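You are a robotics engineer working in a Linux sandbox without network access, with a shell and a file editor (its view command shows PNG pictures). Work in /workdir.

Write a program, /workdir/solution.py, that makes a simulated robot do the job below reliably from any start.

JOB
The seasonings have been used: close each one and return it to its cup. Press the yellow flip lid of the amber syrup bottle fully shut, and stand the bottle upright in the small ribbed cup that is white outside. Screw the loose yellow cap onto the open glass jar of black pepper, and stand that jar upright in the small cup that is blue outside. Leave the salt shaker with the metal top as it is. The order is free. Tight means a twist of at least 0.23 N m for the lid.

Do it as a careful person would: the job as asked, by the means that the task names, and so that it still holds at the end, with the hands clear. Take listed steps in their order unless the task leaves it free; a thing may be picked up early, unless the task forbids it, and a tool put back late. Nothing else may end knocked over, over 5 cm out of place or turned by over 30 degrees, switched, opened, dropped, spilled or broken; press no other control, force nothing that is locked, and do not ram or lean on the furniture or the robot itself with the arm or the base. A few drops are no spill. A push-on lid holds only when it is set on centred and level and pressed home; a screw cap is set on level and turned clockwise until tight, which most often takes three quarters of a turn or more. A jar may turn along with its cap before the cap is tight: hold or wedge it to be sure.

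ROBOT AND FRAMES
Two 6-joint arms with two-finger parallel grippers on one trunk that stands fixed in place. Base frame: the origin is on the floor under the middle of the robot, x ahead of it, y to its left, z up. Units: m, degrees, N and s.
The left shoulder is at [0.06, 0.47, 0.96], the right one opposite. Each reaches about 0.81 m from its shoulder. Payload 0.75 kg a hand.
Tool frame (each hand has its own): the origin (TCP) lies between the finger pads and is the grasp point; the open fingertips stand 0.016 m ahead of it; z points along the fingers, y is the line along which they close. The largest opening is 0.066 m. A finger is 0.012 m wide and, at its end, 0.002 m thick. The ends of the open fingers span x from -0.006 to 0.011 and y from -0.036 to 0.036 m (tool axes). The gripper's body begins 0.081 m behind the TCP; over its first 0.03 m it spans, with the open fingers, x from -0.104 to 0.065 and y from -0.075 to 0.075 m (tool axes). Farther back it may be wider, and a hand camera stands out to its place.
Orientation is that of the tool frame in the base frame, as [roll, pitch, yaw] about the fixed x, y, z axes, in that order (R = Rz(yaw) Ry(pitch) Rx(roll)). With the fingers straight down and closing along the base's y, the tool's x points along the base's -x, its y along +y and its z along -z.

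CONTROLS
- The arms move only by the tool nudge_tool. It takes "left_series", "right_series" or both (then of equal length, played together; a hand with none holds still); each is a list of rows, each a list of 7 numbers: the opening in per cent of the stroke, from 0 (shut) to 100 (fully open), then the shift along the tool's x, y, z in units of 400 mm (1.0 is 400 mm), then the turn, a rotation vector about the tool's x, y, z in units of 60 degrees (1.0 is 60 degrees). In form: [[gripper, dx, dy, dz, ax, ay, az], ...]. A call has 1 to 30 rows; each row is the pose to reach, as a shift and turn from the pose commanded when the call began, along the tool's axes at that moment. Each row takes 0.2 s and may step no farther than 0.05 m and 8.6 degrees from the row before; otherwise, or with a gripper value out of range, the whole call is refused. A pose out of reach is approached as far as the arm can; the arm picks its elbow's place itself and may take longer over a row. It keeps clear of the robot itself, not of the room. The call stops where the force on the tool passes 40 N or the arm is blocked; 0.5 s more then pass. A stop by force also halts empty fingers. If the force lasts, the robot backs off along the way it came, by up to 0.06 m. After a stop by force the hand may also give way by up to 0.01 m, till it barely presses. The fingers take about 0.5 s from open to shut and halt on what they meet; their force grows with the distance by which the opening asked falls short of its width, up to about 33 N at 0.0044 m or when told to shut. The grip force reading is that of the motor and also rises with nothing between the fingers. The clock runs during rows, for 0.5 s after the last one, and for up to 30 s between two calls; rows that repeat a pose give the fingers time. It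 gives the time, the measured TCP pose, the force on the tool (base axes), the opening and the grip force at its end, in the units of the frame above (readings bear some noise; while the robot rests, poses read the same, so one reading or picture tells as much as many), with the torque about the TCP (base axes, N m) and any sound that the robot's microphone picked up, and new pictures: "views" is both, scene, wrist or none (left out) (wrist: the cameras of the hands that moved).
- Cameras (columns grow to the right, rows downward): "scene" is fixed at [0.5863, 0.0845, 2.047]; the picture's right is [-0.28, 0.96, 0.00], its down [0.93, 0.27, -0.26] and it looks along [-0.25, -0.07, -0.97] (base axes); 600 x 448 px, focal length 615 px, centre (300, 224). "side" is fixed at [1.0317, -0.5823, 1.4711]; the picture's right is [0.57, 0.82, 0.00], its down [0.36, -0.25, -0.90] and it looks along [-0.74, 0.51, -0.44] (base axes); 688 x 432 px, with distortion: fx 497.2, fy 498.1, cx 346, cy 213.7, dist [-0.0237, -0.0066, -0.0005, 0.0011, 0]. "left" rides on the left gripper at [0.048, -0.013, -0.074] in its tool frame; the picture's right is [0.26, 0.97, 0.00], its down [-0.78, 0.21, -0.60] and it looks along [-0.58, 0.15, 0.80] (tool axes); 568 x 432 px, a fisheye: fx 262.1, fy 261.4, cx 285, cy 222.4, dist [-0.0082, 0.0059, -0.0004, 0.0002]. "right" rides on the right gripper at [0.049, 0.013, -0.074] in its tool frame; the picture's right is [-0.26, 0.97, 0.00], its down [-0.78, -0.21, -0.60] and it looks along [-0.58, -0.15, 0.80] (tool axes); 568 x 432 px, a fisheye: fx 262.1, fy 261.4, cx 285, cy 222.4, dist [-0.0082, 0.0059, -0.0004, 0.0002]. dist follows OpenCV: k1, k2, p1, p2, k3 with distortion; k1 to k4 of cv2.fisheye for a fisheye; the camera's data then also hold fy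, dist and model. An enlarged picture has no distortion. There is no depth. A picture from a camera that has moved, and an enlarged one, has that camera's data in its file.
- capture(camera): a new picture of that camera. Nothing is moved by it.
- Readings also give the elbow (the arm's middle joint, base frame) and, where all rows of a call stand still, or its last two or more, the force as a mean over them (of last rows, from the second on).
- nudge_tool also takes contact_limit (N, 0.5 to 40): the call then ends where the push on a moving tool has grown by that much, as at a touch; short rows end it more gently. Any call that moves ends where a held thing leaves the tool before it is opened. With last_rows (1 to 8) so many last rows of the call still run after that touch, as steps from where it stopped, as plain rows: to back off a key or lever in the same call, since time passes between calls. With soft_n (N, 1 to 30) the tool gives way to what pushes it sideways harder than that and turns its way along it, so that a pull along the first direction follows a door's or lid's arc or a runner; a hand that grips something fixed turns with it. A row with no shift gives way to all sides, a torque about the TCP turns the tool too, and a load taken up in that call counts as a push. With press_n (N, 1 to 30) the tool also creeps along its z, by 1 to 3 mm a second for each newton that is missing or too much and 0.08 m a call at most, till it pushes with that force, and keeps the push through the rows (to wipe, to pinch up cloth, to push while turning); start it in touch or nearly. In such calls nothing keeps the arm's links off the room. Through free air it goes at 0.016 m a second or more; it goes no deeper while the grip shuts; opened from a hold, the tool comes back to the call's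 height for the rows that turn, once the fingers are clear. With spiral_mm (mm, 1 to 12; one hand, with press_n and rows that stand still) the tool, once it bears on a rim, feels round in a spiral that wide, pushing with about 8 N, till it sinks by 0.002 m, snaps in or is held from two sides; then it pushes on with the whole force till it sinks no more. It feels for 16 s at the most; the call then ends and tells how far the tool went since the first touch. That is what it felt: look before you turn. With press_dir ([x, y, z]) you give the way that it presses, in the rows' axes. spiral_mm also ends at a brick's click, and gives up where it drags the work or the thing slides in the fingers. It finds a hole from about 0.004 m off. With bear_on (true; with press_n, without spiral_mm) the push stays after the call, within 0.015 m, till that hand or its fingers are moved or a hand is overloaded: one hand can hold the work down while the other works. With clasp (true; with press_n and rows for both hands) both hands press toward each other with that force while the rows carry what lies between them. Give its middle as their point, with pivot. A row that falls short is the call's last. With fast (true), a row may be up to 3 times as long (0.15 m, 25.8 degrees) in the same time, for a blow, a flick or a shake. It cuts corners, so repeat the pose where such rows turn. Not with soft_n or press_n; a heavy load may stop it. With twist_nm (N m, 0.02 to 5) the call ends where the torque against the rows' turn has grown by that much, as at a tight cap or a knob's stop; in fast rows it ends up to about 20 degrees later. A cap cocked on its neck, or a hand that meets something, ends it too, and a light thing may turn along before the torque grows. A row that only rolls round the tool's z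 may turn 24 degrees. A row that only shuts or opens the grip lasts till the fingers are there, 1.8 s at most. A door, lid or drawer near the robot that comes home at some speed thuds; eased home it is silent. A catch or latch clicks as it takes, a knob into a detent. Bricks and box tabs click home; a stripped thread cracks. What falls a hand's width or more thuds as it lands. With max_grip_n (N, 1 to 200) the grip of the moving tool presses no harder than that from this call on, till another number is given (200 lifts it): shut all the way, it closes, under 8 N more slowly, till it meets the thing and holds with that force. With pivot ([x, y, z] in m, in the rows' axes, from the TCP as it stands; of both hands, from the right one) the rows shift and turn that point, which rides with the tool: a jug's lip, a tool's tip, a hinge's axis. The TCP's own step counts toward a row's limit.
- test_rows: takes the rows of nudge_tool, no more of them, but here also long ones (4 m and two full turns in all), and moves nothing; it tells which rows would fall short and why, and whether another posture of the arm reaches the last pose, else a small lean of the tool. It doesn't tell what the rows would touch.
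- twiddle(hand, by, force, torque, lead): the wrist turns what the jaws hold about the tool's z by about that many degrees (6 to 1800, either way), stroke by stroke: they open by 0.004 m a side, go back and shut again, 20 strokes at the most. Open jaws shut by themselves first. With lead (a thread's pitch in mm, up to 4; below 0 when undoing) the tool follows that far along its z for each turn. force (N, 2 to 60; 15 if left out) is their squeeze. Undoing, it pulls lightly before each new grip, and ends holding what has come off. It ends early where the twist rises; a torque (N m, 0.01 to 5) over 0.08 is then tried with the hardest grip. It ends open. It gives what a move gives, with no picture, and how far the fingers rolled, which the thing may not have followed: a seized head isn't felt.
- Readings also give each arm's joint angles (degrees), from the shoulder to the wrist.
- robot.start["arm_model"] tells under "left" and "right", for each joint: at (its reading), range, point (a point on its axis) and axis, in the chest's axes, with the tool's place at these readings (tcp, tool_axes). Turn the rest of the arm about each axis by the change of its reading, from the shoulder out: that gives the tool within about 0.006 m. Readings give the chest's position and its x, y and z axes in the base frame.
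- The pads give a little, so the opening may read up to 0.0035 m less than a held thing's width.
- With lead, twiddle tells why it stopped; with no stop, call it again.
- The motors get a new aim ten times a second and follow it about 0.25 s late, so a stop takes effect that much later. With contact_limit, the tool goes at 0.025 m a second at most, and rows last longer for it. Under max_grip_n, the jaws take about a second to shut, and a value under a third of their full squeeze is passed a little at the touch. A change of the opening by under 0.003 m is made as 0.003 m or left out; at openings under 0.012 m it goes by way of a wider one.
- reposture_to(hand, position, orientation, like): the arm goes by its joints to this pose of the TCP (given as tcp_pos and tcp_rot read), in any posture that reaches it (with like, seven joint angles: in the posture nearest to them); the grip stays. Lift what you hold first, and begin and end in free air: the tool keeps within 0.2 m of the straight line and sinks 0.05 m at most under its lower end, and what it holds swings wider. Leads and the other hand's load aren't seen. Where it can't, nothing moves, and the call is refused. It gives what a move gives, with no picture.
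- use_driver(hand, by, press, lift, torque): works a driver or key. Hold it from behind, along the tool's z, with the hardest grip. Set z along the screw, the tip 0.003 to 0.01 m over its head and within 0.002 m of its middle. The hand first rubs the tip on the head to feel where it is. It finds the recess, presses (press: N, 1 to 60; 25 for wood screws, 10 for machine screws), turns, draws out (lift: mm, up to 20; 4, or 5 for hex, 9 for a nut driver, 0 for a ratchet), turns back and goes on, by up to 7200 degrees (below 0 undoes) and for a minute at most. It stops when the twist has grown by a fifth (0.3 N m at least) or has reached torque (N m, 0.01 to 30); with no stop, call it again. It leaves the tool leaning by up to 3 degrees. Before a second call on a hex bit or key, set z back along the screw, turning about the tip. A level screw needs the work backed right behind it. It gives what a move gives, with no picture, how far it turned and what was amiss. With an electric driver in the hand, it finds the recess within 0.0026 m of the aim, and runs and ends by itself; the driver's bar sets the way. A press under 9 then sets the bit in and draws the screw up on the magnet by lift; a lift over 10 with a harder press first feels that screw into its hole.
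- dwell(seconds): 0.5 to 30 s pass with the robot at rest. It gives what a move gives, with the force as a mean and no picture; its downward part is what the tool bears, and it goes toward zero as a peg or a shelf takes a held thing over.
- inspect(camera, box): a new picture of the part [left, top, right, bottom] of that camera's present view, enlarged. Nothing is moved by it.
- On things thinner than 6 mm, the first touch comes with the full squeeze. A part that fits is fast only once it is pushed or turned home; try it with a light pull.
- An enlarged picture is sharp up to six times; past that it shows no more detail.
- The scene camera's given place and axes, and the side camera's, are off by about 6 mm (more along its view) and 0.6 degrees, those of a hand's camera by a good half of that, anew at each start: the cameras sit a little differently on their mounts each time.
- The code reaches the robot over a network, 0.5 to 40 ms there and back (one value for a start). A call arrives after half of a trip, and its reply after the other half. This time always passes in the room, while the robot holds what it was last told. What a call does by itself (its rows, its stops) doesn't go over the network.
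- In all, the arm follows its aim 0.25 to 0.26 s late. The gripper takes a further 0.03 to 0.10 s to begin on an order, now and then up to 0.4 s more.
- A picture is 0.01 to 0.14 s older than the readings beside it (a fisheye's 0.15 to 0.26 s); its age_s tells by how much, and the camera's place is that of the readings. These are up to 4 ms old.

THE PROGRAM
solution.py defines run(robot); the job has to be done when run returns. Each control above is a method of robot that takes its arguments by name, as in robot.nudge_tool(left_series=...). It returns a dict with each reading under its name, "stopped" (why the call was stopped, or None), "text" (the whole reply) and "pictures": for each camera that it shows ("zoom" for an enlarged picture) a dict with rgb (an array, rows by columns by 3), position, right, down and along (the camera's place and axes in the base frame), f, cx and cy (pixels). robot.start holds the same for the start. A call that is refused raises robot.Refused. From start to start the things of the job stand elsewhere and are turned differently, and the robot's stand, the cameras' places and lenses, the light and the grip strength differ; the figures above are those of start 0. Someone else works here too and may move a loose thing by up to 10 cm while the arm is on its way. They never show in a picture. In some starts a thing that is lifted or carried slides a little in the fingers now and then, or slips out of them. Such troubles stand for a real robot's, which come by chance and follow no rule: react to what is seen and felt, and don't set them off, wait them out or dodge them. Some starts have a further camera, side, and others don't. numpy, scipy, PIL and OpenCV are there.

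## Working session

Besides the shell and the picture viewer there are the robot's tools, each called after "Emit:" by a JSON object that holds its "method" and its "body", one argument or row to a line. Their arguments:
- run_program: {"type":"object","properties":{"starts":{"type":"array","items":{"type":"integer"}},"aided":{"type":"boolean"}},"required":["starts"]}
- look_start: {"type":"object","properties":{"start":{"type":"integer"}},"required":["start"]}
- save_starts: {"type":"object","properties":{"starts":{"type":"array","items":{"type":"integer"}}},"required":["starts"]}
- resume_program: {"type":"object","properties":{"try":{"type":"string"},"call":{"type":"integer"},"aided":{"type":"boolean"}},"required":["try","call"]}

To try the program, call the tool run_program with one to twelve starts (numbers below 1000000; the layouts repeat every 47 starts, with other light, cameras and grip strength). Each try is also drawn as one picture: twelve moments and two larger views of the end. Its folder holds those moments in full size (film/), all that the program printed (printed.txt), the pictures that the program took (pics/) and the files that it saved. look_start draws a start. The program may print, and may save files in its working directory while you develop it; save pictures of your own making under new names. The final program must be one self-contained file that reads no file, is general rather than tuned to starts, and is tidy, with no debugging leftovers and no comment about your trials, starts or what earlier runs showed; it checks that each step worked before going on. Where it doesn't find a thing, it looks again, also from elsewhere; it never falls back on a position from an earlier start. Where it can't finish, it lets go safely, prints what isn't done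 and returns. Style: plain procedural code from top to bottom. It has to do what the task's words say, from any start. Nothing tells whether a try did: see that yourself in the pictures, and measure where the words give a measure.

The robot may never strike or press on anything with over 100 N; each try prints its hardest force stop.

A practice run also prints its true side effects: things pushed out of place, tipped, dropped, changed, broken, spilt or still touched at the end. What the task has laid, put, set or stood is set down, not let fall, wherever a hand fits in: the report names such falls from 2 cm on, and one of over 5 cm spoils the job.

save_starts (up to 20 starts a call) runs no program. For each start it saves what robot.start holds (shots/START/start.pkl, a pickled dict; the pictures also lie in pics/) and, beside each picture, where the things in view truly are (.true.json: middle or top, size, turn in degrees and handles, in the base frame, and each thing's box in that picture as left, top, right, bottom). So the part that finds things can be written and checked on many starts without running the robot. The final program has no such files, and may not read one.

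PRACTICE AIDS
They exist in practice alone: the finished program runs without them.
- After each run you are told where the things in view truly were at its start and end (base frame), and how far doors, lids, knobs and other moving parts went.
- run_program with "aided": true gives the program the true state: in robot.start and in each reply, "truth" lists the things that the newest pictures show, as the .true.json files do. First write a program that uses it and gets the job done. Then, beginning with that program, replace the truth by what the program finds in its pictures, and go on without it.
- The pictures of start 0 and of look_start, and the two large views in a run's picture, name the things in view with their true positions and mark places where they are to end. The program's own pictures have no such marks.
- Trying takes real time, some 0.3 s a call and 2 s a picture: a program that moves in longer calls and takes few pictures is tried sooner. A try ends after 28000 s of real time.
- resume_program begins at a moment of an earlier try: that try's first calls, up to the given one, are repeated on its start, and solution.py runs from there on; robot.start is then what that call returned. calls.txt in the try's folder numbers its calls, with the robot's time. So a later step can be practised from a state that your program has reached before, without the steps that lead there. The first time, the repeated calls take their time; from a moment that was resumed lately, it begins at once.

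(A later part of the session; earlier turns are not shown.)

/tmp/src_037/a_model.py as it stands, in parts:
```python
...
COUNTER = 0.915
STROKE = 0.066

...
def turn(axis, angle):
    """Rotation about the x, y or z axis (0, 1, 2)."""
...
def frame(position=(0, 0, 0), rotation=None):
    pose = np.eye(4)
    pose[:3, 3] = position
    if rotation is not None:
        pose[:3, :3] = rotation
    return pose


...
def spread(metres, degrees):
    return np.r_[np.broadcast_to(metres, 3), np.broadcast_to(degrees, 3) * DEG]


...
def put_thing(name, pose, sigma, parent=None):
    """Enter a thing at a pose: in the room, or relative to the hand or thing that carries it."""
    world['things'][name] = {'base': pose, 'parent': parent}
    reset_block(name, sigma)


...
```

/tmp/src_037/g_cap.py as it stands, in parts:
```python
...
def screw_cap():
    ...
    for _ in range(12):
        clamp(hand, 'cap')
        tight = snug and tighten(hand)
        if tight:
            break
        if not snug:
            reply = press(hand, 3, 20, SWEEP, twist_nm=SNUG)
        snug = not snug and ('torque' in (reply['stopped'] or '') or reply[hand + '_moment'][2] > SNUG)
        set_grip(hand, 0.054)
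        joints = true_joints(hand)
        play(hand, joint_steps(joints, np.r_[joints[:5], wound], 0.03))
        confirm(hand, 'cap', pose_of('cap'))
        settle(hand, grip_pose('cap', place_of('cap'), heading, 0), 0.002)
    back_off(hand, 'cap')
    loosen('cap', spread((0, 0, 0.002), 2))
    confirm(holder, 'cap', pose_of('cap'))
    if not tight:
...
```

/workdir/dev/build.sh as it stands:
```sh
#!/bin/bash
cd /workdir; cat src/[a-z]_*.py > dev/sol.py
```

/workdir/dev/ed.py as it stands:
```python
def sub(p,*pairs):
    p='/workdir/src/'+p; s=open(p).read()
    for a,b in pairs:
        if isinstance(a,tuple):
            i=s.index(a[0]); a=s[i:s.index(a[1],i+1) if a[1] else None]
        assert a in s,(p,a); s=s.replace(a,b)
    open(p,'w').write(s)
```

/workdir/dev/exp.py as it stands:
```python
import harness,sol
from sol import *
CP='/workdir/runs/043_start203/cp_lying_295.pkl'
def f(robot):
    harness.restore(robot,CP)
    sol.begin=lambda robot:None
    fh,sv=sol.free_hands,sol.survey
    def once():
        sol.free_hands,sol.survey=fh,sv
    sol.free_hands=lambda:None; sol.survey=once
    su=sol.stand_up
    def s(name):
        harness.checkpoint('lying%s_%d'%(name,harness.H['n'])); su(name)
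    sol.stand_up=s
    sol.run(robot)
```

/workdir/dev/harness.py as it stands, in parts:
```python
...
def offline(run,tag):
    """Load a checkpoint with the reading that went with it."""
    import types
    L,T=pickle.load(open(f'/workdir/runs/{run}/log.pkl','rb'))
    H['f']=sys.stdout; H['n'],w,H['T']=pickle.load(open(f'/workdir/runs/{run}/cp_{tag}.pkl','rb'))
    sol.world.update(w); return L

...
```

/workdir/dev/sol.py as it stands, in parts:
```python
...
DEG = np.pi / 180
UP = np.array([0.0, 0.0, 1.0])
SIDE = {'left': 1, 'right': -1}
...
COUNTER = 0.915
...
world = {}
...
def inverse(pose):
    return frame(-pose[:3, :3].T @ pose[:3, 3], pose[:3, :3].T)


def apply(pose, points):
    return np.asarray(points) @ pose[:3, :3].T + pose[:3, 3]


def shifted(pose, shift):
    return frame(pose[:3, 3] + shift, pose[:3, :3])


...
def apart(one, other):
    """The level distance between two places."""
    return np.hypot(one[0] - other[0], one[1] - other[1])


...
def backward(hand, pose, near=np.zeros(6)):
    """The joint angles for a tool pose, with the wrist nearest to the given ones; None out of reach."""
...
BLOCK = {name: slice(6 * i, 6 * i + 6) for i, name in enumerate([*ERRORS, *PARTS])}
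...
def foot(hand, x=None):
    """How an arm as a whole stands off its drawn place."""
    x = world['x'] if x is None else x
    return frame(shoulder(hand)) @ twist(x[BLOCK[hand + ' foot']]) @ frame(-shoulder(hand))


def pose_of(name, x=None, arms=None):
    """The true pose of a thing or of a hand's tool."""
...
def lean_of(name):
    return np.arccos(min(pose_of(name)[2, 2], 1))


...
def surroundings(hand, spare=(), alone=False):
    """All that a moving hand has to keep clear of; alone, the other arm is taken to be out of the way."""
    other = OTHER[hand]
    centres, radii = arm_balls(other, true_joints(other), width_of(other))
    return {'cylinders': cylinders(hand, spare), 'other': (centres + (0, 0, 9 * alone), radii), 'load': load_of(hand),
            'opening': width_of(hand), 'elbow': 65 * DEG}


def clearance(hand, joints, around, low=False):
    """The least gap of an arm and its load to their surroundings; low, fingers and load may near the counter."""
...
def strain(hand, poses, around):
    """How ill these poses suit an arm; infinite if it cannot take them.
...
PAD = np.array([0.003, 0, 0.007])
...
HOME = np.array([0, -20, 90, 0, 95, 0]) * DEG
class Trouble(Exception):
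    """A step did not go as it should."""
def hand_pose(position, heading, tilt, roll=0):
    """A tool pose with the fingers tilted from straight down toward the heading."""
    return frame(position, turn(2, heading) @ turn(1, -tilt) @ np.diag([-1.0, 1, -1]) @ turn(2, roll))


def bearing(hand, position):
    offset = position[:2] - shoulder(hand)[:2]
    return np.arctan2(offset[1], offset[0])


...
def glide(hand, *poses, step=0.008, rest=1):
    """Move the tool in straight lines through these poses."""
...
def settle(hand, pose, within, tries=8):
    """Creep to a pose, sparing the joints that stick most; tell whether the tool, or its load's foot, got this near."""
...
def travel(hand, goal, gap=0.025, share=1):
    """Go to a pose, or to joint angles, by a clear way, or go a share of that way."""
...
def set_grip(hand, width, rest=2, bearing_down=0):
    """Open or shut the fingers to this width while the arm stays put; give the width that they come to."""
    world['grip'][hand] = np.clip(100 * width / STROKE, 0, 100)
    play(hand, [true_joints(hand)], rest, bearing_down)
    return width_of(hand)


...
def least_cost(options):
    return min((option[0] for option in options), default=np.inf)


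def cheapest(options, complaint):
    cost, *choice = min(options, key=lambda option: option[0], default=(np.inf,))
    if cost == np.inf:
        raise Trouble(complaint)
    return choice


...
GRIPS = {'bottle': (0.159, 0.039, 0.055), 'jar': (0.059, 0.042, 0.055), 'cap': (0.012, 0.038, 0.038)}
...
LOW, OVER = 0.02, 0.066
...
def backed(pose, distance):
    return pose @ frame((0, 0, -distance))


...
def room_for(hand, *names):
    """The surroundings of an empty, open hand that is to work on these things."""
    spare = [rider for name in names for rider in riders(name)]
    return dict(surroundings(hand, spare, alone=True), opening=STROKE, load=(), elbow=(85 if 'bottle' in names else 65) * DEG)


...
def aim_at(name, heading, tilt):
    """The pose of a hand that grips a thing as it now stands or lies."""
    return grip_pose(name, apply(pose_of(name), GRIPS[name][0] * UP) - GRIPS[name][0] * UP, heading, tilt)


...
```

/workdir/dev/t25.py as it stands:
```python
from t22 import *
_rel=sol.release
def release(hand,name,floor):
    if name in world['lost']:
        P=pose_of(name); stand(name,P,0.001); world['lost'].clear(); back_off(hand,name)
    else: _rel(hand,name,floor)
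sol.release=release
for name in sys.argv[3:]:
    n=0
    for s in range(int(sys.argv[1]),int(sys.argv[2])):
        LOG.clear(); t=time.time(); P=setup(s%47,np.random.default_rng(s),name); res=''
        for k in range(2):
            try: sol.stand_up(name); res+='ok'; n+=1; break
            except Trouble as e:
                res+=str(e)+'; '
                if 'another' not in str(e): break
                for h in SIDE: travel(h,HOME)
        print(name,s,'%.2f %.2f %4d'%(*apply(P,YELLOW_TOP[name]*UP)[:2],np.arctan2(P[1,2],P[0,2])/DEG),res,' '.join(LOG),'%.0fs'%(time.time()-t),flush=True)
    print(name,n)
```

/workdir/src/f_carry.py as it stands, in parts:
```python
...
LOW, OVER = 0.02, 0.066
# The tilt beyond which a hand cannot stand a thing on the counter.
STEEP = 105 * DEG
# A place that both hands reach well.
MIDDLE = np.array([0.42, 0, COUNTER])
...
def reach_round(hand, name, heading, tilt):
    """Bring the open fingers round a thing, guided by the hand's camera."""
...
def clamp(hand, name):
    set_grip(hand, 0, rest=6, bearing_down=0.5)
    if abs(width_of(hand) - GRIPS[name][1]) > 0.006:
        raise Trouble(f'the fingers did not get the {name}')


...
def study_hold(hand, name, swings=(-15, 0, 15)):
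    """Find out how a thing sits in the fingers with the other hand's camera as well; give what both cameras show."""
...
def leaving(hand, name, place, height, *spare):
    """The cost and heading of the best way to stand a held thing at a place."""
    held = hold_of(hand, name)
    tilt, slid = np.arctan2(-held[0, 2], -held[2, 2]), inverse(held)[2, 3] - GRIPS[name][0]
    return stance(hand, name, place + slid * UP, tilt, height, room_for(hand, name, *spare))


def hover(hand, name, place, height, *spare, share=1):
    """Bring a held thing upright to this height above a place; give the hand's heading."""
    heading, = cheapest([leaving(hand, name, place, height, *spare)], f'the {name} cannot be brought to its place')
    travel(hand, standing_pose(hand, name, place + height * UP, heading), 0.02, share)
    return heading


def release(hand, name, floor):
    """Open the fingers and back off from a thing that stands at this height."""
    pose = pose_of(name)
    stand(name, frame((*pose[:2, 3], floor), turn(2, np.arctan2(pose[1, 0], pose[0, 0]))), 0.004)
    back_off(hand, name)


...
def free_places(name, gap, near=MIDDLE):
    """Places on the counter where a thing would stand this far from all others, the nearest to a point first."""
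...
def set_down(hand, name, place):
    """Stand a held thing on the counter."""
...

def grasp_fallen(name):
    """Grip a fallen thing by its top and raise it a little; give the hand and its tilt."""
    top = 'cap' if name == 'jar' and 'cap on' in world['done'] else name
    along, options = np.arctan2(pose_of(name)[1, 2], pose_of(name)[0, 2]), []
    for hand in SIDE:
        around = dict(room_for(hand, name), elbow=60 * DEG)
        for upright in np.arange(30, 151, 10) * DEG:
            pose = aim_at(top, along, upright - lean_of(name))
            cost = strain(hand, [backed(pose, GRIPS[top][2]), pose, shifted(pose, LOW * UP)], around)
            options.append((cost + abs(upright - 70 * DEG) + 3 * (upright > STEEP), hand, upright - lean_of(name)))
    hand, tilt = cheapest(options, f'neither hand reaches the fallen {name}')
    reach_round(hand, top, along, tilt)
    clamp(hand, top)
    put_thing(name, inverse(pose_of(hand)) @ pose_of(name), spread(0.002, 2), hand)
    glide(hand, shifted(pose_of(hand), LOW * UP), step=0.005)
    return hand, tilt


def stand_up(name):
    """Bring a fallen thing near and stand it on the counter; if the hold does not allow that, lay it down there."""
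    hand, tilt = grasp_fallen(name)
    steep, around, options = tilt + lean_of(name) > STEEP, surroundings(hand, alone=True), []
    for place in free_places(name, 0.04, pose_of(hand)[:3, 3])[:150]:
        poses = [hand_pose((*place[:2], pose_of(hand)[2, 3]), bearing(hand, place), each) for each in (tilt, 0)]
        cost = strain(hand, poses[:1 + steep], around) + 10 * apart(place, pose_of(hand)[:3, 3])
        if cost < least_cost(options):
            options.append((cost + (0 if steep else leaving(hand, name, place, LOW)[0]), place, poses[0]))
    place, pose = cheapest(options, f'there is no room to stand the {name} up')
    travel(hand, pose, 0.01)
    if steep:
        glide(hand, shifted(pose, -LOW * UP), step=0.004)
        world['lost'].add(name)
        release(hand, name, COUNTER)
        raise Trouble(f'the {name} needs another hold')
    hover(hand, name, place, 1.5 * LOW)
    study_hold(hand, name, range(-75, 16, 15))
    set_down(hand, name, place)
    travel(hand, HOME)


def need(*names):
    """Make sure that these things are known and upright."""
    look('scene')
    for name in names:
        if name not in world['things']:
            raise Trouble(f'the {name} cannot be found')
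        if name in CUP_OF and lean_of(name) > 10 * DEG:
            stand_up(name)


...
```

```bash
cd /workdir/dev; cat > t26.py <<'EOF'
import sys; sys.path.insert(0,'/workdir/dev')
import harness,sol,pickle
from sol import *
run,tag,name=sys.argv[1:4]
L=harness.offline(run,tag); world.setdefault('lost',set())
np.set_printoptions(precision=0,suppress=True,linewidth=200)
top='cap' if name=='jar' else name
along=np.arctan2(pose_of(name)[1, 2], pose_of(name)[0, 2]); print(along/DEG,lean_of(name)/DEG,apply(pose_of(top),GRIPS[top][0]*UP)*1000)
for hand in SIDE:
    around = dict(room_for(hand, name), elbow=60 * DEG)
    for sw in (0,-12,12,180):
      for tilt in np.arange(-40,61,20)*DEG:
        pose=aim_at(top,along+sw*DEG,tilt); j=backward(hand,inverse(foot(hand))@pose)
        if j is not None: print(hand,sw,round(tilt/DEG),(j-world['x'][BLOCK[hand+' joints']])/DEG,'%.3f'%clearance(hand,j,around,low=True),'%.1f'%strain(hand, [backed(pose, GRIPS[top][2]), pose, shifted(pose, LOW * UP)], around))
EOF
python t26.py 043_start203 lying_295 jar
```

```text
125.86682696978863 89.97978370108113 [350. 149. 936.]
left 0 -40 [ -46.   -2.  126.  -17.   17. -158.] 0.004 inf
left 0 -20 [ -48.    5.  109.   -2.   46. -173.] -0.001 inf
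left 0 0 [ -49.   17.   90.    2.   73. -177.] -0.007 inf
left 0 20 [ -50.   32.   69.    3.  100. -177.] -0.012 inf
left 0 40 [ -50.   49.   44.    5.  127. -177.] -0.019 inf
left -12 -40 [ -41.   -0.  124.  -40.   25. -124.] -0.005 inf
left -12 -20 [ -45.    6.  108.   -8.   48. -156.] -0.008 inf
left -12 0 [ -49.   17.   90.    2.   73. -165.] -0.012 inf
left -12 20 [ -51.   31.   70.    7.   99. -167.] -0.014 inf
left -12 40 [ -53.   48.   47.   12.  125. -166.] -0.019 inf
left 12 -40 [-51.  -2. 126.  20.  17. 153.] 0.010 2.1
left 12 -20 [-50.   5. 109.   5.  46. 168.] 0.005 2.9
left 12 0 [-49.  17.  90.   2.  73. 171.] -0.003 inf
left 12 20 [-48.  32.  69.  -0. 100. 172.] -0.010 inf
left 12 40 [-47.  49.  44.  -2. 127. 172.] -0.019 inf
left 180 -40 [-50.  49.  44.   5. 127.   3.] -0.018 inf
left 180 -20 [-50.  32.  69.   3. 100.   3.] -0.012 inf
left 180 0 [-49.  17.  90.   2.  73.   3.] -0.007 inf
left 180 20 [-48.   5. 109.  -2.  46.   7.] -0.001 inf
left 180 40 [-46.  -2. 126. -17.  17.  22.] 0.004 inf
left 180 60 [-45.  -1. 139.  29. -19. -24.] 0.003 inf
right -12 60 [ 51.  59.  36.  59.  66. -80.] -0.021 inf
```

```bash
cd /workdir/dev; cat > /tmp/e.py <<'EOF'
from ed import sub
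sub('f_carry.py', (('def grasp_fallen(name):','def stand_up(name):'), '''def grasp_fallen(name):
    """Grip a fallen thing by its top, which turns it square to the pads, and raise it a little; give the hand and its tilt."""
    top = 'cap' if name == 'jar' and 'cap on' in world['done'] else name
    along, options = np.arctan2(pose_of(name)[1, 2], pose_of(name)[0, 2]), []
    for hand in SIDE:
        around = dict(room_for(hand, name), opening=AJAR, elbow=60 * DEG)
        for upright in np.arange(30, 151, 10) * DEG:
            for swing in np.array([-15, 0, 15]) * DEG:
                pose = aim_at(top, along + swing, upright - lean_of(name))
                cost = strain(hand, [backed(pose, GRIPS[top][2]), pose, shifted(pose, LOW * UP)], around)
                cost += abs(upright - 70 * DEG) + 3 * (upright > STEEP) + 4 * abs(swing)
                options.append((cost, hand, swing, upright - lean_of(name)))
    hand, swing, tilt = cheapest(options, f'neither hand reaches the fallen {name}')
    set_grip(hand, AJAR)
    reach_round(hand, top, along + swing, tilt)
    clamp(hand, top)
    pads = apply(pose_of(hand), PAD)
    put_thing(name, inverse(pose_of(hand)) @ frame(pads, turn(2, swing)) @ frame(-pads) @ pose_of(name), spread(0.002, 2), hand)
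    glide(hand, shifted(pose_of(hand), LOW * UP), step=0.005)
    return hand, tilt


'''))
sub('a_model.py',('STROKE = 0.066','STROKE, AJAR = 0.066, 0.054'))
sub('g_cap.py',('set_grip(hand, 0.054)','set_grip(hand, AJAR)'))
EOF
PYTHONPATH=. python /tmp/e.py; bash build.sh; (timeout 550 python t25.py 0 48 jar > /tmp/a.txt 2>&1 &  timeout 550 python t25.py 0 48 bottle > /tmp/b.txt 2>&1; wait); cat /tmp/a.txt /tmp/b.txt | grep -v " ok " | cut -c1-120
```

```text
jar 12 0.73 0.23   10 neither hand reaches the fallen jar;   0s
jar 16 0.56 -0.05  -81 there is no room to stand the jar up;  2.9 0s
jar 34 0.53 -0.06  -88 there is no room to stand the jar up;  0.9 0s
jar 45
bottle 6 0.34 -0.03  125 there is no room to stand the bottle up;  0.4 0s
bottle 8 0.59 0.02   41 neither hand reaches the fallen bottle;   0s
bottle 11 0.76 -0.33  -30 neither hand reaches the fallen bottle;   0s
bottle 12 0.70 0.07   10 neither hand reaches the fallen bottle;   0s
bottle 20 0.75 -0.13   17 neither hand reaches the fallen bottle;   0s
bottle 22 0.67 -0.21  -53 neither hand reaches the fallen bottle;   0s
bottle 23 0.48 -0.04   76 there is no room to stand the bottle up;  3.2 0s
bottle 41 0.53 -0.18  -67 there is no room to stand the bottle up;  1.4 0s
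bottle 40
```

Emit:
{"method": "resume_program", "body": {
  "try": "043_start203",
  "call": 295,
  "aided": true
}}

```text
start 203: the program ran to its end; ended at 683 s after 99 calls; force stops 0; side effects: none; picture: runs/045_start203/film.png
truly, at the start (base frame, m): cane syrup bottle flip lid middle [0.517, -0.245, 1.102], turned to 80.0 degrees (shut 0.0, open 150.0); cane syrup bottle middle [0.507, -0.229, 0.998], turned -150.0 degrees; fat dish top [0.381, -0.247, 0.923], turned -102.0 degrees; spice jar middle [0.5, -0.119, 0.965], turned 19.0 degrees; ramekin top [0.434, 0.164, 0.923], turned -99.0 degrees; salt shaker middle [0.5, -0.534, 0.959], turned -90.0 degrees; drippings dish middle [0.381, -0.247, 0.938], turned -102.0 degrees; ramekin middle [0.434, 0.164, 0.938], turned -99.0 degrees
truly, at the end (base frame, m): cane syrup bottle flip lid middle [0.38, -0.244, 1.094], turned to -0.0 degrees (shut 0.0, open 150.0); cane syrup bottle middle [0.381, -0.244, 1.006], turned -144.0 degrees; fat dish top [0.381, -0.247, 0.923], turned -102.0 degrees; spice jar middle [0.437, 0.164, 0.973], turned -115.0 degrees; ramekin top [0.434, 0.164, 0.923], turned -99.0 degrees; salt shaker middle [0.5, -0.534, 0.959], turned -90.0 degrees; drippings dish middle [0.381, -0.247, 0.938], turned -102.0 degrees; lid middle [0.437, 0.164, 1.018], turned 174.0 degrees; ramekin middle [0.434, 0.164, 0.938], turned -99.0 degrees
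truly, parts that move: cane syrup bottle flip lid turns from 0 (shut) to 150 (open) degrees: 80 at the start, -0 to 80 on the way, -0 at the end
Starting afresh: the jar has moved
```

```bash
cd /workdir; cat runs/045_start203/log.txt | grep -v "^ " | cut -c1-250 | sed -e 's/| err.*  HELD/HELD/' | awk 'NR<=60'
```

```text
[295] STEP jar
[295] CHECKPOINT jar_295
[296] LOOK 296 scene lid .85/.8 blue .85/1.0 cap .83/.7 jar .59/.8 white .72/.6 shaker .43/1.0 HELD jar(-3 3 -1) tilt 90/90 HELD cap(-2 2 -1) tilt 89/90
[296] CHECKPOINT lyingjar_296
[296] >> stand_up jar
[297] nudge l 3  (345.7 473.4 1173.6) F (5 -2 5) Mz 0.04 j6 2 w53.8 
[297] >> reach_round left cap 141 -30
[298] nudge l 22  (384.2 251.5 1028.6) F (1 0 7) Mz 0.09 j6 -114 w53.8 
[299] LOOK 299 scene lid .84/.8 blue .86/1.0 cap .81/.7 jar .59/.8 white .73/.6 shaker .41/1.0 HELD jar(-3 3 -1) tilt 90/90 HELD cap(-2 2 -1) tilt 89/90
[300] LOOK 300 left left .82/1.0 blue .88/.8 cap .95/1.0 HELD jar(-3 3 -1) tilt 90/90 HELD cap(-2 2 -1) tilt 89/90
[301] nudge l 9  (331.7 166.4 973.4) F (1 -0 6) Mz 0.15 j6 -159 w53.8 
[302] LOOK 302 left left .81/1.0 blue .94/.6 cap .95/1.0 jar .65/.6 HELD jar(-3 3 -1) tilt 90/90 HELD cap(-2 2 -1) tilt 89/90
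[303] nudge l 4  (337.0 160.9 959.5) F (-6 9 1) Mz 0.11 j6 -158 w53.8 
[304] LOOK 304 left left .80/1.0 blue .92/.6 cap .95/1.0 jar .54/.6 HELD jar(-3 3 -1) tilt 90/90 HELD cap(-2 2 -0) tilt 89/90
[305] nudge l 5  (346.3 149.9 939.7) F (-8 9 1) Mz 0.11 j6 -157 w53.8 
[306] nudge l 3  (349.8 149.9 943.8) F (-5 9 -4) Mz -0.09 j6 -155 w53.8 
[307] nudge l 3  (348.3 151.8 942.3) F (-4 7 -2) Mz -0.1 j6 -155 w53.8 
[308] LOOK 308 left left .84/.9 blue .86/.5 cap .95/.9 jar .52/.7 HELD jar(-3 3 -1) tilt 90/90 HELD cap(-2 2 -0) tilt 89/90
[309] nudge l 7  (348.5 151.3 942.4) F (-6 8 3) Mz 0.0 j6 -156 w40.6 
[310] nudge l 6  (348.0 151.7 956.6) F (2 -2 -11) Mz -0.09 j6 -158 w40.6 
[311] nudge l 24  (380.0 234.7 1004.4) F (-13 10 -6) Mz -0.06 j6 -54 w40.6 
[312] nudge l 14  (385.6 281.2 958.5) F (1 -2 5) Mz -0.02 j6 2 w40.6 
[312] >> hover left jar 2
[313] nudge l 24  (409.6 309.5 1055.3) F (10 -8 1) Mz 0.44 j6 73 w40.6 
[314] nudge l 5  (376.8 279.7 1043.4) F (10 -9 -1) Mz 0.27 j6 90 w40.6 
[314] >> study_hold left jar
[314] >> side_view right
[315] nudge r 24  (314.5 -190.8 1184.4) F (-7 -9 -11) Mz -0.02 j6 0 w65.9 
[316] nudge r 10  (223.6 -85.9 1179.4) F (-5 -13 -10) Mz 0.03 j6 0 w65.9 
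[318] nudge r 24  (364.9 -380.1 1183.0) F (11 4 9) Mz -0.04 j6 0 w65.9 
[319] nudge r 9  (344.5 -472.1 1176.4) F (10 1 8) Mz -0.03 j6 0 w65.9 
[320] LOOK 317 right right .92/1.0 blue .87/1.0 jar .68/.5 white .47/.3 HELD jar(-8 -10 13) tilt 3/16 HELD cap(-3 2 13) tilt 2/16
[320] LOOK 317 right right .92/1.0 blue .87/1.0 jar .73/.5 white .49/.3 HELD jar(-8 -11 13) tilt 3/16 HELD cap(-3 2 13) tilt 2/16
[320] LOOK 320 left left .72/.7 blue .76/.8 cap .17/.6 jar .15/.5 HELD jar(-8 -11 13) tilt 3/16 HELD cap(-3 1 13) tilt 2/16
[320] >> set_down left jar
[320] >> hover left jar 1
[321] nudge l 15  (381.7 281.6 1020.9) F (11 -7 -0) Mz 0.35 j6 73 w40.6 
[322] >> study_hold left jar
[322] >> side_view right
[323] nudge r 24  (309.1 -178.9 1182.1) F (-8 -10 -10) Mz 0.05 j6 0 w65.9 
[324] nudge r 9  (228.3 -87.3 1179.3) F (-5 -13 -11) Mz -0.05 j6 0 w65.9 
[326] nudge r 24  (364.1 -377.8 1181.6) F (10 4 9) Mz -0.03 j6 1 w65.9 
[327] nudge r 9  (341.6 -473.7 1174.5) F (10 1 10) Mz 0.08 j6 0 w65.9 
[328] LOOK 325 right right .92/1.0 blue .85/1.0 cap .87/.4 jar .50/.5 white .49/.3 HELD jar(-9 -11 1) tilt 10/18 HELD cap(-4 2 1) tilt 11/18
[328] LOOK 325 right right .92/1.0 blue .86/1.0 cap .73/.4 jar .53/.5 white .47/.3 HELD jar(-9 -11 1) tilt 10/18 HELD cap(-4 2 1) tilt 11/18
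[328] LOOK 328 left left .77/.7 cap .33/.7 jar .17/.5 white .67/.6 blue .74/.6 HELD jar(-9 -11 1) tilt 10/18 HELD cap(-4 2 1) tilt 11/18
[329] LOOK 329 scene lid .85/.8 blue .89/1.0 cap .95/.4 jar .31/.4 white .70/.6 shaker .40/1.0 HELD jar(-9 -13 0) tilt 10/18 HELD cap(-2 0 1) tilt 10/18
[330] nudge l 5  (381.4 282.7 1029.6) F (1 -3 -10) Mz 0.31 j6 114 w40.6 
[330] >> lower left jar -45
[331] nudge l 4  (381.9 283.0 1020.5) F (-0 3 5) Mz -0.34 j6 109 w40.6 
[332] nudge l 6 press_n=3 (381.1 282.3 1017.4) F (0 1 6) Mz -0.37 j6 107 w40.6 
[333] nudge l 6 press_n=3 (381.5 282.3 1017.3) F (1 2 6) Mz -0.33 j6 107 w40.6 
[333] >> release left jar 52
[334] nudge l 3  (381.1 282.2 1016.9) F (3 -2 -1) Mz 0.16 j6 107 w65.5 
[335] nudge l 9  (348.1 314.6 1047.1) F (10 -5 -0) Mz 0.3 j6 117 w65.5 
[336] LOOK 336 left left .79/1.0 blue .76/.7 cap .35/1.0 jar .15/.7 HELD cap(-14 -27 -2) tilt 1/0
[336] DETECT jar True  ja(1.0 -1.0) 0.3s 
[336] PRINT Starting afresh: the jar has moved
[336] >> free_hands
[337] nudge l 3  (347.4 314.4 1045.1) F (6 0 3) Mz -0.08 j6 117 w65.5 
```

View /workdir/runs/045_start203/film.png

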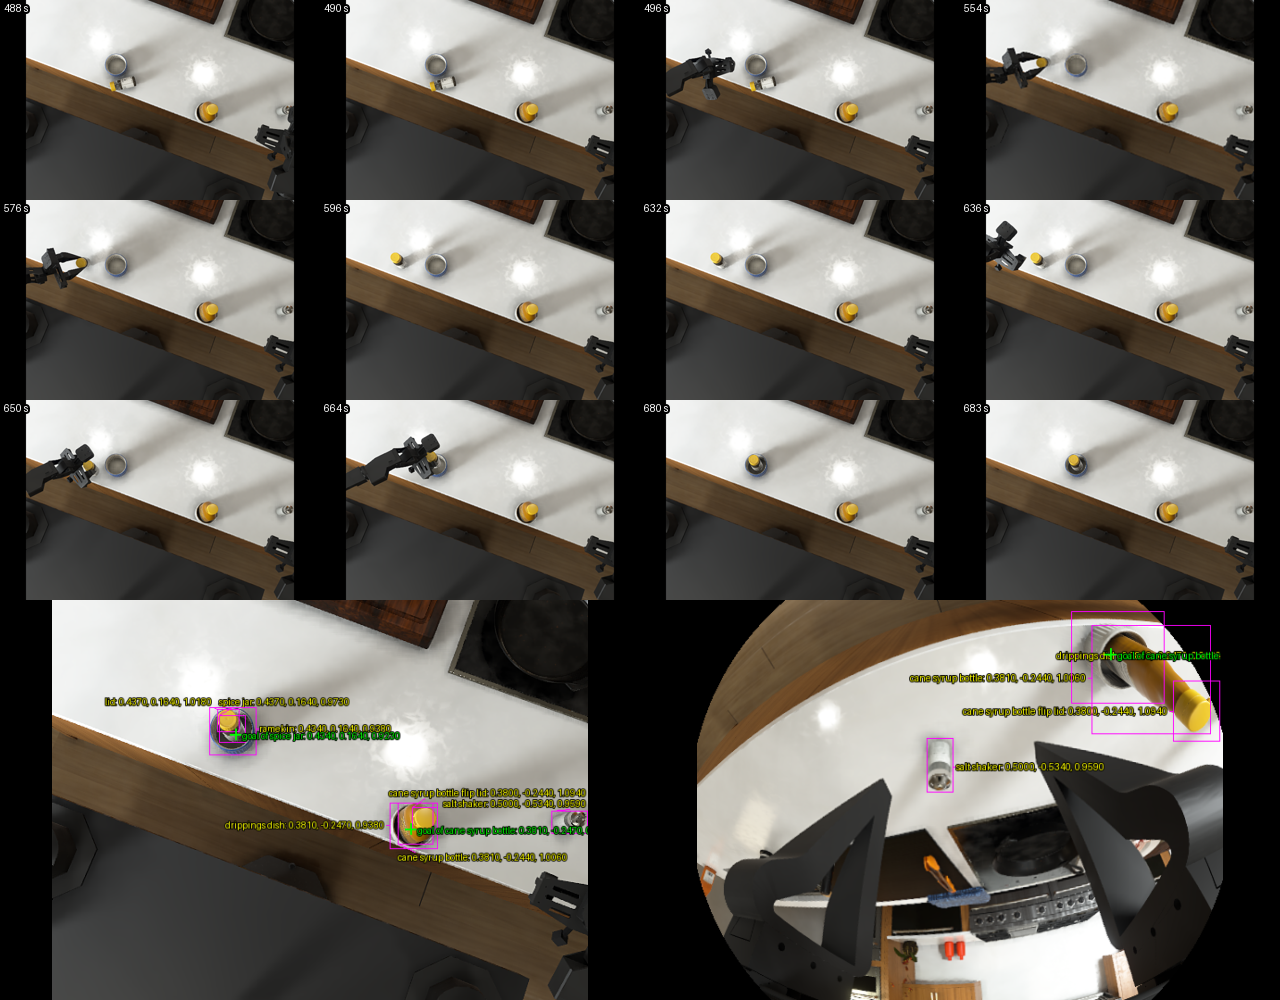

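```bash
cd /workdir/dev; cat > /tmp/e.py <<'EOF'
from ed import sub
sub('f_carry.py', (('def grasp_fallen(name):','def need(*names):'), '''def grasp_fallen(name):
    """Grip a fallen thing by its top and raise it a little; give the hand, its tilt, and whether the hold is fit to stand it up."""
    top = 'cap' if name == 'jar' and 'cap on' in world['done'] else name
    along, options = np.arctan2(pose_of(name)[1, 2], pose_of(name)[0, 2]), []
    for hand in SIDE:
        around = dict(room_for(hand, name), opening=AJAR, elbow=60 * DEG)
        for upright in range(30, 151, 10):
            for swing in (-15, 0, 15):
                heading, tilt, fit = along + swing * DEG, upright * DEG - lean_of(name), upright <= 100 and not swing
                pose = aim_at(top, heading, tilt)
                cost = strain(hand, [backed(pose, GRIPS[top][2]), pose, shifted(pose, LOW * UP)], around)
                options.append((cost + abs(upright - 70) / 60 + abs(swing) / 15 + 3 * (not fit), hand, heading, tilt, fit))
    hand, heading, tilt, fit = cheapest(options, f'neither hand reaches the fallen {name}')
    set_grip(hand, AJAR)
    reach_round(hand, top, heading, tilt)
    clamp(hand, top)
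    put_thing(name, inverse(pose_of(hand)) @ pose_of(name), spread(0.002, 2), hand)
    settle(hand, shifted(pose_of(hand), LOW * UP), 0.003)
    return hand, tilt, fit


def stand_up(name):
    """Bring a fallen thing near and stand it on the counter; if the hold is not fit for that, lay it down there."""
    hand, tilt, fit = grasp_fallen(name)
    here, around, options = pose_of(hand)[:3, 3], surroundings(hand, alone=True), []
    for place in free_places(name, 0.04, here):
        poses = [hand_pose((*place[:2], here[2]), bearing(hand, place), each) for each in (tilt, 0)]
        cost = strain(hand, poses[:2 - fit], around) + 10 * apart(place, here)
        if cost < least_cost(options):
            options.append((cost + (leaving(hand, name, place, LOW)[0] if fit else 0), place, poses[0]))
    place, pose = cheapest(options, f'there is no room to stand the {name} up')
    travel(hand, pose, 0.01)
    if not fit:
        glide(hand, shifted(pose, -LOW * UP), step=0.004)
        world['lost'].add(name)
        release(hand, name, COUNTER)
        raise Trouble(f'the {name} needs another hold')
    hover(hand, name, place, 1.5 * LOW)
    study_hold(hand, name, range(-75, 16, 15))
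    set_down(hand, name, place)
    travel(hand, HOME)


'''),('''# The tilt beyond which a hand cannot stand a thing on the counter.
STEEP = 105 * DEG
''',''))
EOF
PYTHONPATH=. python /tmp/e.py; bash build.sh; (timeout 550 python t25.py 0 48 jar > /tmp/a.txt 2>&1 &  timeout 550 python t25.py 0 48 bottle > /tmp/b.txt 2>&1; wait); cat /tmp/a.txt /tmp/b.txt | grep -v " ok " | cut -c1-120
```

```text
jar 12 0.73 0.23   10 neither hand reaches the fallen jar;   0s
jar 16 0.56 -0.05  -81 there is no room to stand the jar up;  5.8 0s
jar 46
bottle 8 0.59 0.02   41 neither hand reaches the fallen bottle;   0s
bottle 11 0.76 -0.33  -30 neither hand reaches the fallen bottle;   0s
bottle 12 0.70 0.07   10 neither hand reaches the fallen bottle;   0s
bottle 20 0.75 -0.13   17 neither hand reaches the fallen bottle;   0s
bottle 22 0.67 -0.21  -53 neither hand reaches the fallen bottle;   0s
bottle 43
```

Emit:
{"method": "resume_program", "body": {
  "try": "043_start203",
  "call": 295,
  "aided": true
}}

```text
start 203: the program ran to its end; ended at 637 s after 76 calls; force stops 0; side effects: none; picture: runs/046_start203/film.png
truly, at the start (base frame, m): cane syrup bottle flip lid middle [0.517, -0.245, 1.102], turned to 80.0 degrees (shut 0.0, open 150.0); cane syrup bottle middle [0.507, -0.229, 0.998], turned -150.0 degrees; fat dish top [0.381, -0.247, 0.923], turned -102.0 degrees; spice jar middle [0.5, -0.119, 0.965], turned 19.0 degrees; ramekin top [0.434, 0.164, 0.923], turned -99.0 degrees; salt shaker middle [0.5, -0.534, 0.959], turned -90.0 degrees; drippings dish middle [0.381, -0.247, 0.938], turned -102.0 degrees; ramekin middle [0.434, 0.164, 0.938], turned -99.0 degrees
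truly, at the end (base frame, m): cane syrup bottle flip lid middle [0.38, -0.244, 1.094], turned to -0.0 degrees (shut 0.0, open 150.0); cane syrup bottle middle [0.381, -0.244, 1.006], turned -144.0 degrees; fat dish top [0.381, -0.247, 0.923], turned -102.0 degrees; spice jar middle [0.434, 0.163, 0.973], turned -103.0 degrees; ramekin top [0.434, 0.164, 0.923], turned -99.0 degrees; salt shaker middle [0.5, -0.534, 0.959], turned -90.0 degrees; drippings dish middle [0.381, -0.247, 0.938], turned -102.0 degrees; lid middle [0.434, 0.163, 1.018], turned -175.0 degrees; ramekin middle [0.434, 0.164, 0.938], turned -99.0 degrees
truly, parts that move: cane syrup bottle flip lid turns from 0 (shut) to 150 (open) degrees: 80 at the start, -0 to 80 on the way, -0 at the end
```

```bash
cd /workdir; cat runs/046_start203/log.txt | grep -v "^ " | cut -c1-250 | sed -e 's/| err.*)  HELD jar/HELD jar/' -e 's/LOOK \([0-9]*\) \([a-z]*\) .*\(cap [0-9./]* jar [0-9./]*\).*HELD jar/LOOK \2 \3 HELD/' | awk 'NR>=5 && NR<=62' | cut -c1-150
```

```text
[296] >> stand_up jar
[297] nudge l 3  (345.7 473.4 1173.6) F (5 -2 5) Mz 0.04 j6 2 w53.8 
[297] >> reach_round left cap 126 -40
[298] nudge l 22  (377.9 250.0 1035.7) F (0 1 7) Mz -0.15 j6 116 w53.8 
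[299] LOOK scene cap .81/.7 jar .60/.8 HELD(-3 3 -1) tilt 90/90 HELD cap(-2 2 -1) tilt 89/90
[300] LOOK left cap .96/1.0 jar .48/.5 HELD(-3 3 -1) tilt 90/90 HELD cap(-2 2 -1) tilt 89/90
[301] nudge l 9  (332.5 174.7 970.1) F (1 1 7) Mz -0.16 j6 160 w53.8 
[302] LOOK left cap .98/1.0 jar .55/.5 HELD(-3 3 -1) tilt 90/90 HELD cap(-2 2 -0) tilt 89/90
[303] nudge l 4  (337.8 165.5 959.4) F (-7 8 2) Mz -0.1 j6 159 w53.8 
[304] LOOK left cap .98/1.0 jar .52/.6 HELD(-3 3 -1) tilt 90/90 HELD cap(-2 2 -0) tilt 89/90
[305] nudge l 5  (346.5 151.2 940.4) F (-7 9 2) Mz -0.06 j6 158 w53.8 
[306] LOOK left cap .95/1.0 jar .47/.6 HELD(-3 3 -1) tilt 90/90 HELD cap(-2 2 -0) tilt 89/90
[307] nudge l 7  (346.3 150.4 940.4) F (-5 5 -0) Mz 0.11 j6 157 w37.4 
[308] nudge l 5  (346.6 149.3 956.4) F (1 -2 -12) Mz 0.11 j6 160 w37.4 
[309] nudge l 24  (354.6 227.5 1003.5) F (-14 9 -6) Mz 0.07 j6 39 w37.4 
[310] nudge l 8  (386.4 299.6 955.9) F (-0 -1 2) Mz 0.03 j6 2 w37.4 
[310] >> hover left jar 2
[311] nudge l 24  (402.7 287.0 1049.6) F (11 -8 3) Mz 0.03 j6 3 w37.4 
[312] nudge l 7  (381.9 303.6 1045.0) F (10 -8 2) Mz 0.02 j6 2 w37.4 
[312] >> study_hold left jar
[312] >> side_view right
[313] nudge r 24  (323.1 -177.4 1187.4) F (-8 -10 -13) Mz -0.06 j6 0 w65.9 
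[314] nudge r 10  (229.6 -67.8 1180.3) F (-4 -13 -10) Mz 0.06 j6 0 w65.9 
[316] nudge r 24  (370.5 -367.6 1185.1) F (10 5 8) Mz -0.03 j6 0 w65.9 
[317] nudge r 10  (343.8 -474.1 1175.7) F (10 -1 6) Mz 0.06 j6 0 w65.9 
[318] LOOK right cap .64/.3 jar .61/.5 HELD(-3 2 0) tilt 1/1 HELD cap(-4 2 -2) tilt 2/1
[318] LOOK 315 right right .91/1.0 blue .87/1.0 jar .67/.6 HELD jar(-3 2 0) tilt 1/1 HELD cap(-4 2 -1) tilt 2/1
[318] LOOK left cap .97/.7 jar .59/.6 HELD(-3 2 2) tilt 1/1 HELD cap(-3 1 -0) tilt 1/1
[318] >> set_down left jar
[318] >> hover left jar 1
[319] nudge l 2  (383.5 301.9 1034.2) F (-0 2 6) Mz 0.02 j6 5 w37.4 
[320] LOOK left cap .97/.7 jar .60/.5 HELD(-3 1 2) tilt 0/0 HELD cap(-3 1 -0) tilt 1/0
[321] LOOK 321 scene lid .85/.8 blue .89/1.0 jar .60/.3 white .71/.6 shaker .40/.9 HELD jar(-3 1 2) tilt 0/0 HELD cap(-3 1 1) tilt 1/0
[321] >> lower left jar -28
[322] nudge l 5  (381.6 301.6 1017.1) F (-1 -0 7) Mz -0.01 j6 5 w37.4 
[323] nudge l 6 press_n=3 (382.6 300.6 1017.0) F (-4 1 4) Mz 0.04 j6 5 w37.4 
[323] >> release left jar 52
[324] nudge l 3  (381.4 300.4 1015.2) F (5 -2 1) Mz 0.04 j6 4 w65.5 
[325] nudge l 9  (343.1 319.8 1053.0) F (4 -3 -8) Mz 0.01 j6 4 w65.5 
[326] LOOK 326 left left .87/1.0 blue .79/1.0 cap .99/1.0 jar .68/.6 | err  bo(4.9 0.2) bl(2.3 1.8) wh(4.8 -0.7) sh(9.3 -1.7) ja(2.8 1.0)  HELD cap(-2
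[327] nudge l 20  (348.0 469.7 1171.1) F (-9 -1 -11) Mz -0.1 j6 2 w65.5 
[327] >> move_to jar
[327] >> grasp left jar -28 30
[327] >> reach_round left jar -28 30
[328] nudge l 16  (374.8 356.2 1093.5) F (10 -4 6) Mz 0.07 j6 2 w65.5 
[329] LOOK 329 scene lid .85/.8 blue .89/1.0 cap .89/1.0 jar .19/.4 white .72/.6 shaker .45/.9 | err  bo(5.0 0.1) bl(2.7 1.7) wh(4.9 -0.8) sh(9.2 -1.9
[330] LOOK 330 left left .97/1.0 blue .96/.6 cap .99/1.0 jar .72/.4 | err  bo(5.0 0.2) bl(2.6 1.7) wh(4.9 -0.7) sh(9.2 -1.8) ja(2.2 1.0)  HELD cap(-3 
[331] nudge l 7  (360.5 311.8 1030.2) F (11 -4 4) Mz 0.08 j6 3 w65.5 
[332] LOOK 332 left left .96/1.0 blue .82/.4 cap .99/1.0 jar .77/.5 | err  bo(5.0 0.1) bl(2.6 1.7) wh(4.9 -0.8) sh(9.2 -1.9) ja(2.2 1.0)  HELD cap(-3 
[333] nudge l 6  (373.6 304.6 1001.4) F (-1 -0 6) Mz 0.03 j6 2 w65.5 
[334] LOOK 334 left left .94/1.0 blue .59/.3 cap .98/1.0 jar .69/.6 | err  bo(5.0 0.1) bl(2.6 1.7) wh(4.9 -0.8) sh(9.2 -1.9) ja(2.2 1.1)  HELD cap(-3 
[335] nudge l 5  (383.6 298.8 979.2) F (-1 -0 6) Mz 0.03 j6 3 w65.5 
[336] LOOK 336 left left .94/1.0 cap .96/1.0 jar .60/.6 | err  bo(5.0 0.1) bl(2.6 1.7) wh(4.9 -0.8) sh(9.2 -1.9) ja(2.2 1.1)  HELD cap(-3 1 -2) tilt 0
[337] nudge l 7  (383.6 298.6 978.7) F (-4 3 0) Mz 0.01 j6 3 w42.1 
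[338] nudge l 5  (385.3 298.6 997.2) F (5 -4 -7) Mz 0.02 j6 2 w42.5 
[339] >> study_hold left jar
[339] >> side_view right
[340] nudge r 24  (316.1 -167.3 1182.1) F (-8 -11 -12) Mz 0.04 j6 0 w65.9 
```

```bash
cd /workdir; cat runs/046_start203/log.txt | grep -v "^ " | sed -e 's/| err.*)  HELD jar/HELD jar/' | awk 'NR>=63' | grep -v nudge | cut -c1-170; sed -i "s#^CP=.*#CP='/workdir/runs/042_start205/cp_lyingbottle_89.pkl'#" dev/exp.py
```

```text
[345] LOOK 342 right right .92/1.0 blue .87/1.0 cap .60/.3 jar .54/.5 HELD jar(-4 2 1) tilt 1/1 HELD cap(-4 2 -0) tilt 1/1
[345] LOOK 342 right right .92/1.0 blue .88/1.0 cap .61/.3 jar .52/.5 HELD jar(-4 2 1) tilt 1/1 HELD cap(-4 2 -0) tilt 1/1
[345] LOOK 345 left left .86/.7 cap .97/.8 jar .66/.5 HELD jar(-4 2 0) tilt 1/1 HELD cap(-4 2 -0) tilt 1/1
[347] LOOK 347 left left .83/.7 cap .96/.8 jar .63/.5 HELD jar(-4 1 1) tilt 1/1 HELD cap(-4 2 -1) tilt 1/1
[347] >> hover left jar 1
[349] LOOK 349 left left .75/.7 cap .97/.8 jar .61/.5 HELD jar(-3 2 0) tilt 0/0 HELD cap(-3 2 -1) tilt 0/0
[350] LOOK 350 scene lid .85/.8 blue .88/1.0 white .71/.6 shaker .43/.9 HELD jar(-3 1 0) tilt 0/0 HELD cap(-3 1 -2) tilt 0/0
[352] LOOK 352 left left .84/.7 blue .78/.3 cap .94/.8 jar .66/.5 HELD jar(-3 1 0) tilt 1/0 HELD cap(-3 1 -1) tilt 0/0
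[352] >> hover left jar 4
[354] LOOK 354 left left .85/.7 blue .91/.5 cap .95/.8 jar .59/.5 HELD jar(-2 1 1) tilt 0/0 HELD cap(-2 1 -1) tilt 0/0
[354] >> hover left jar 4
[356] LOOK 356 left left .85/.7 blue .91/.5 cap .96/.8 jar .67/.5 HELD jar(-2 2 1) tilt 0/0 HELD cap(-2 2 -1) tilt 0/0
[357] LOOK 357 scene lid .84/.8 blue .88/.5 cap .65/.3 white .72/.6 shaker .43/.9 HELD jar(-2 2 1) tilt 0/0 HELD cap(-2 2 0) tilt 0/0
[360] LOOK 360 left left .84/.7 blue .89/.6 cap .95/.8 jar .59/.5 HELD jar(-2 2 1) tilt 0/0 HELD cap(-2 2 -0) tilt 0/0
[361] LOOK 361 scene lid .83/.8 blue .87/.5 white .71/.6 shaker .41/.9 HELD jar(-2 2 1) tilt 0/0 HELD cap(-2 2 -1) tilt 0/0
[361] >> lower left jar -39
[364] >> release left jar 53
[367] LOOK 367 left left .91/1.0 blue .93/.8 cap .99/1.0 | err  bo(5.6 -0.1) bl(3.2 1.3) wh(5.4 -1.2) sh(9.7 -2.6) ja(4.2 1.2)  HELD cap(-1 1 -2) tilt 0/0
[369] LOOK 369 scene lid .85/.8 blue .85/.9 cap .96/1.0 white .71/.6 shaker .41/.9 | err  bo(5.6 -0.1) bl(3.3 1.3) wh(5.4 -1.1) sh(9.7 -2.5) ja(4.2 1.3)  HELD cap(-1 2 -2
[369] >> free_hands
```

Emit:
{"method": "resume_program", "body": {
  "try": "042_start205",
  "call": 89,
  "aided": true
}}

```text
start 205: the program ran to its end; ended at 569 s after 231 calls; force stops 0; side effects: none; picture: runs/047_start205/film.png
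truly, at the start (base frame, m): cane syrup bottle flip lid middle [0.542, -0.241, 1.102], turned to 80.0 degrees (shut 0.0, open 150.0); cane syrup bottle middle [0.541, -0.26, 0.998], turned -2.0 degrees; fat dish top [0.474, -0.352, 0.923], turned 78.0 degrees; spice jar middle [0.448, -0.077, 0.965], turned 131.0 degrees; ramekin top [0.396, 0.238, 0.923], turned -52.0 degrees; ramekin middle [0.396, 0.238, 0.938], turned -52.0 degrees; drippings dish middle [0.474, -0.352, 0.938], turned 78.0 degrees; salt shaker middle [0.45, -0.547, 0.959], turned -90.0 degrees
truly, at the end (base frame, m): cane syrup bottle flip lid middle [0.465, -0.358, 1.094], turned to -0.0 degrees (shut 0.0, open 150.0); cane syrup bottle middle [0.466, -0.358, 1.006], turned -66.0 degrees; fat dish top [0.466, -0.358, 0.923], turned 82.0 degrees; spice jar middle [0.4, 0.238, 0.973], turned 163.0 degrees; ramekin top [0.396, 0.238, 0.923], turned -51.0 degrees; salt shaker middle [0.45, -0.547, 0.959], turned -90.0 degrees; lid middle [0.4, 0.238, 1.018], turned 31.0 degrees; drippings dish middle [0.466, -0.358, 0.938], turned 82.0 degrees; ramekin middle [0.396, 0.238, 0.938], turned -51.0 degrees
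truly, parts that move: cane syrup bottle flip lid turns from 0 (shut) to 150 (open) degrees: 80 at the start, -0 to 80 on the way, -0 at the end; disposer button slides from 0 (shut) to 6 (open) mm: -0 at the start, -0 to -0 on the way, -0 at the end
```

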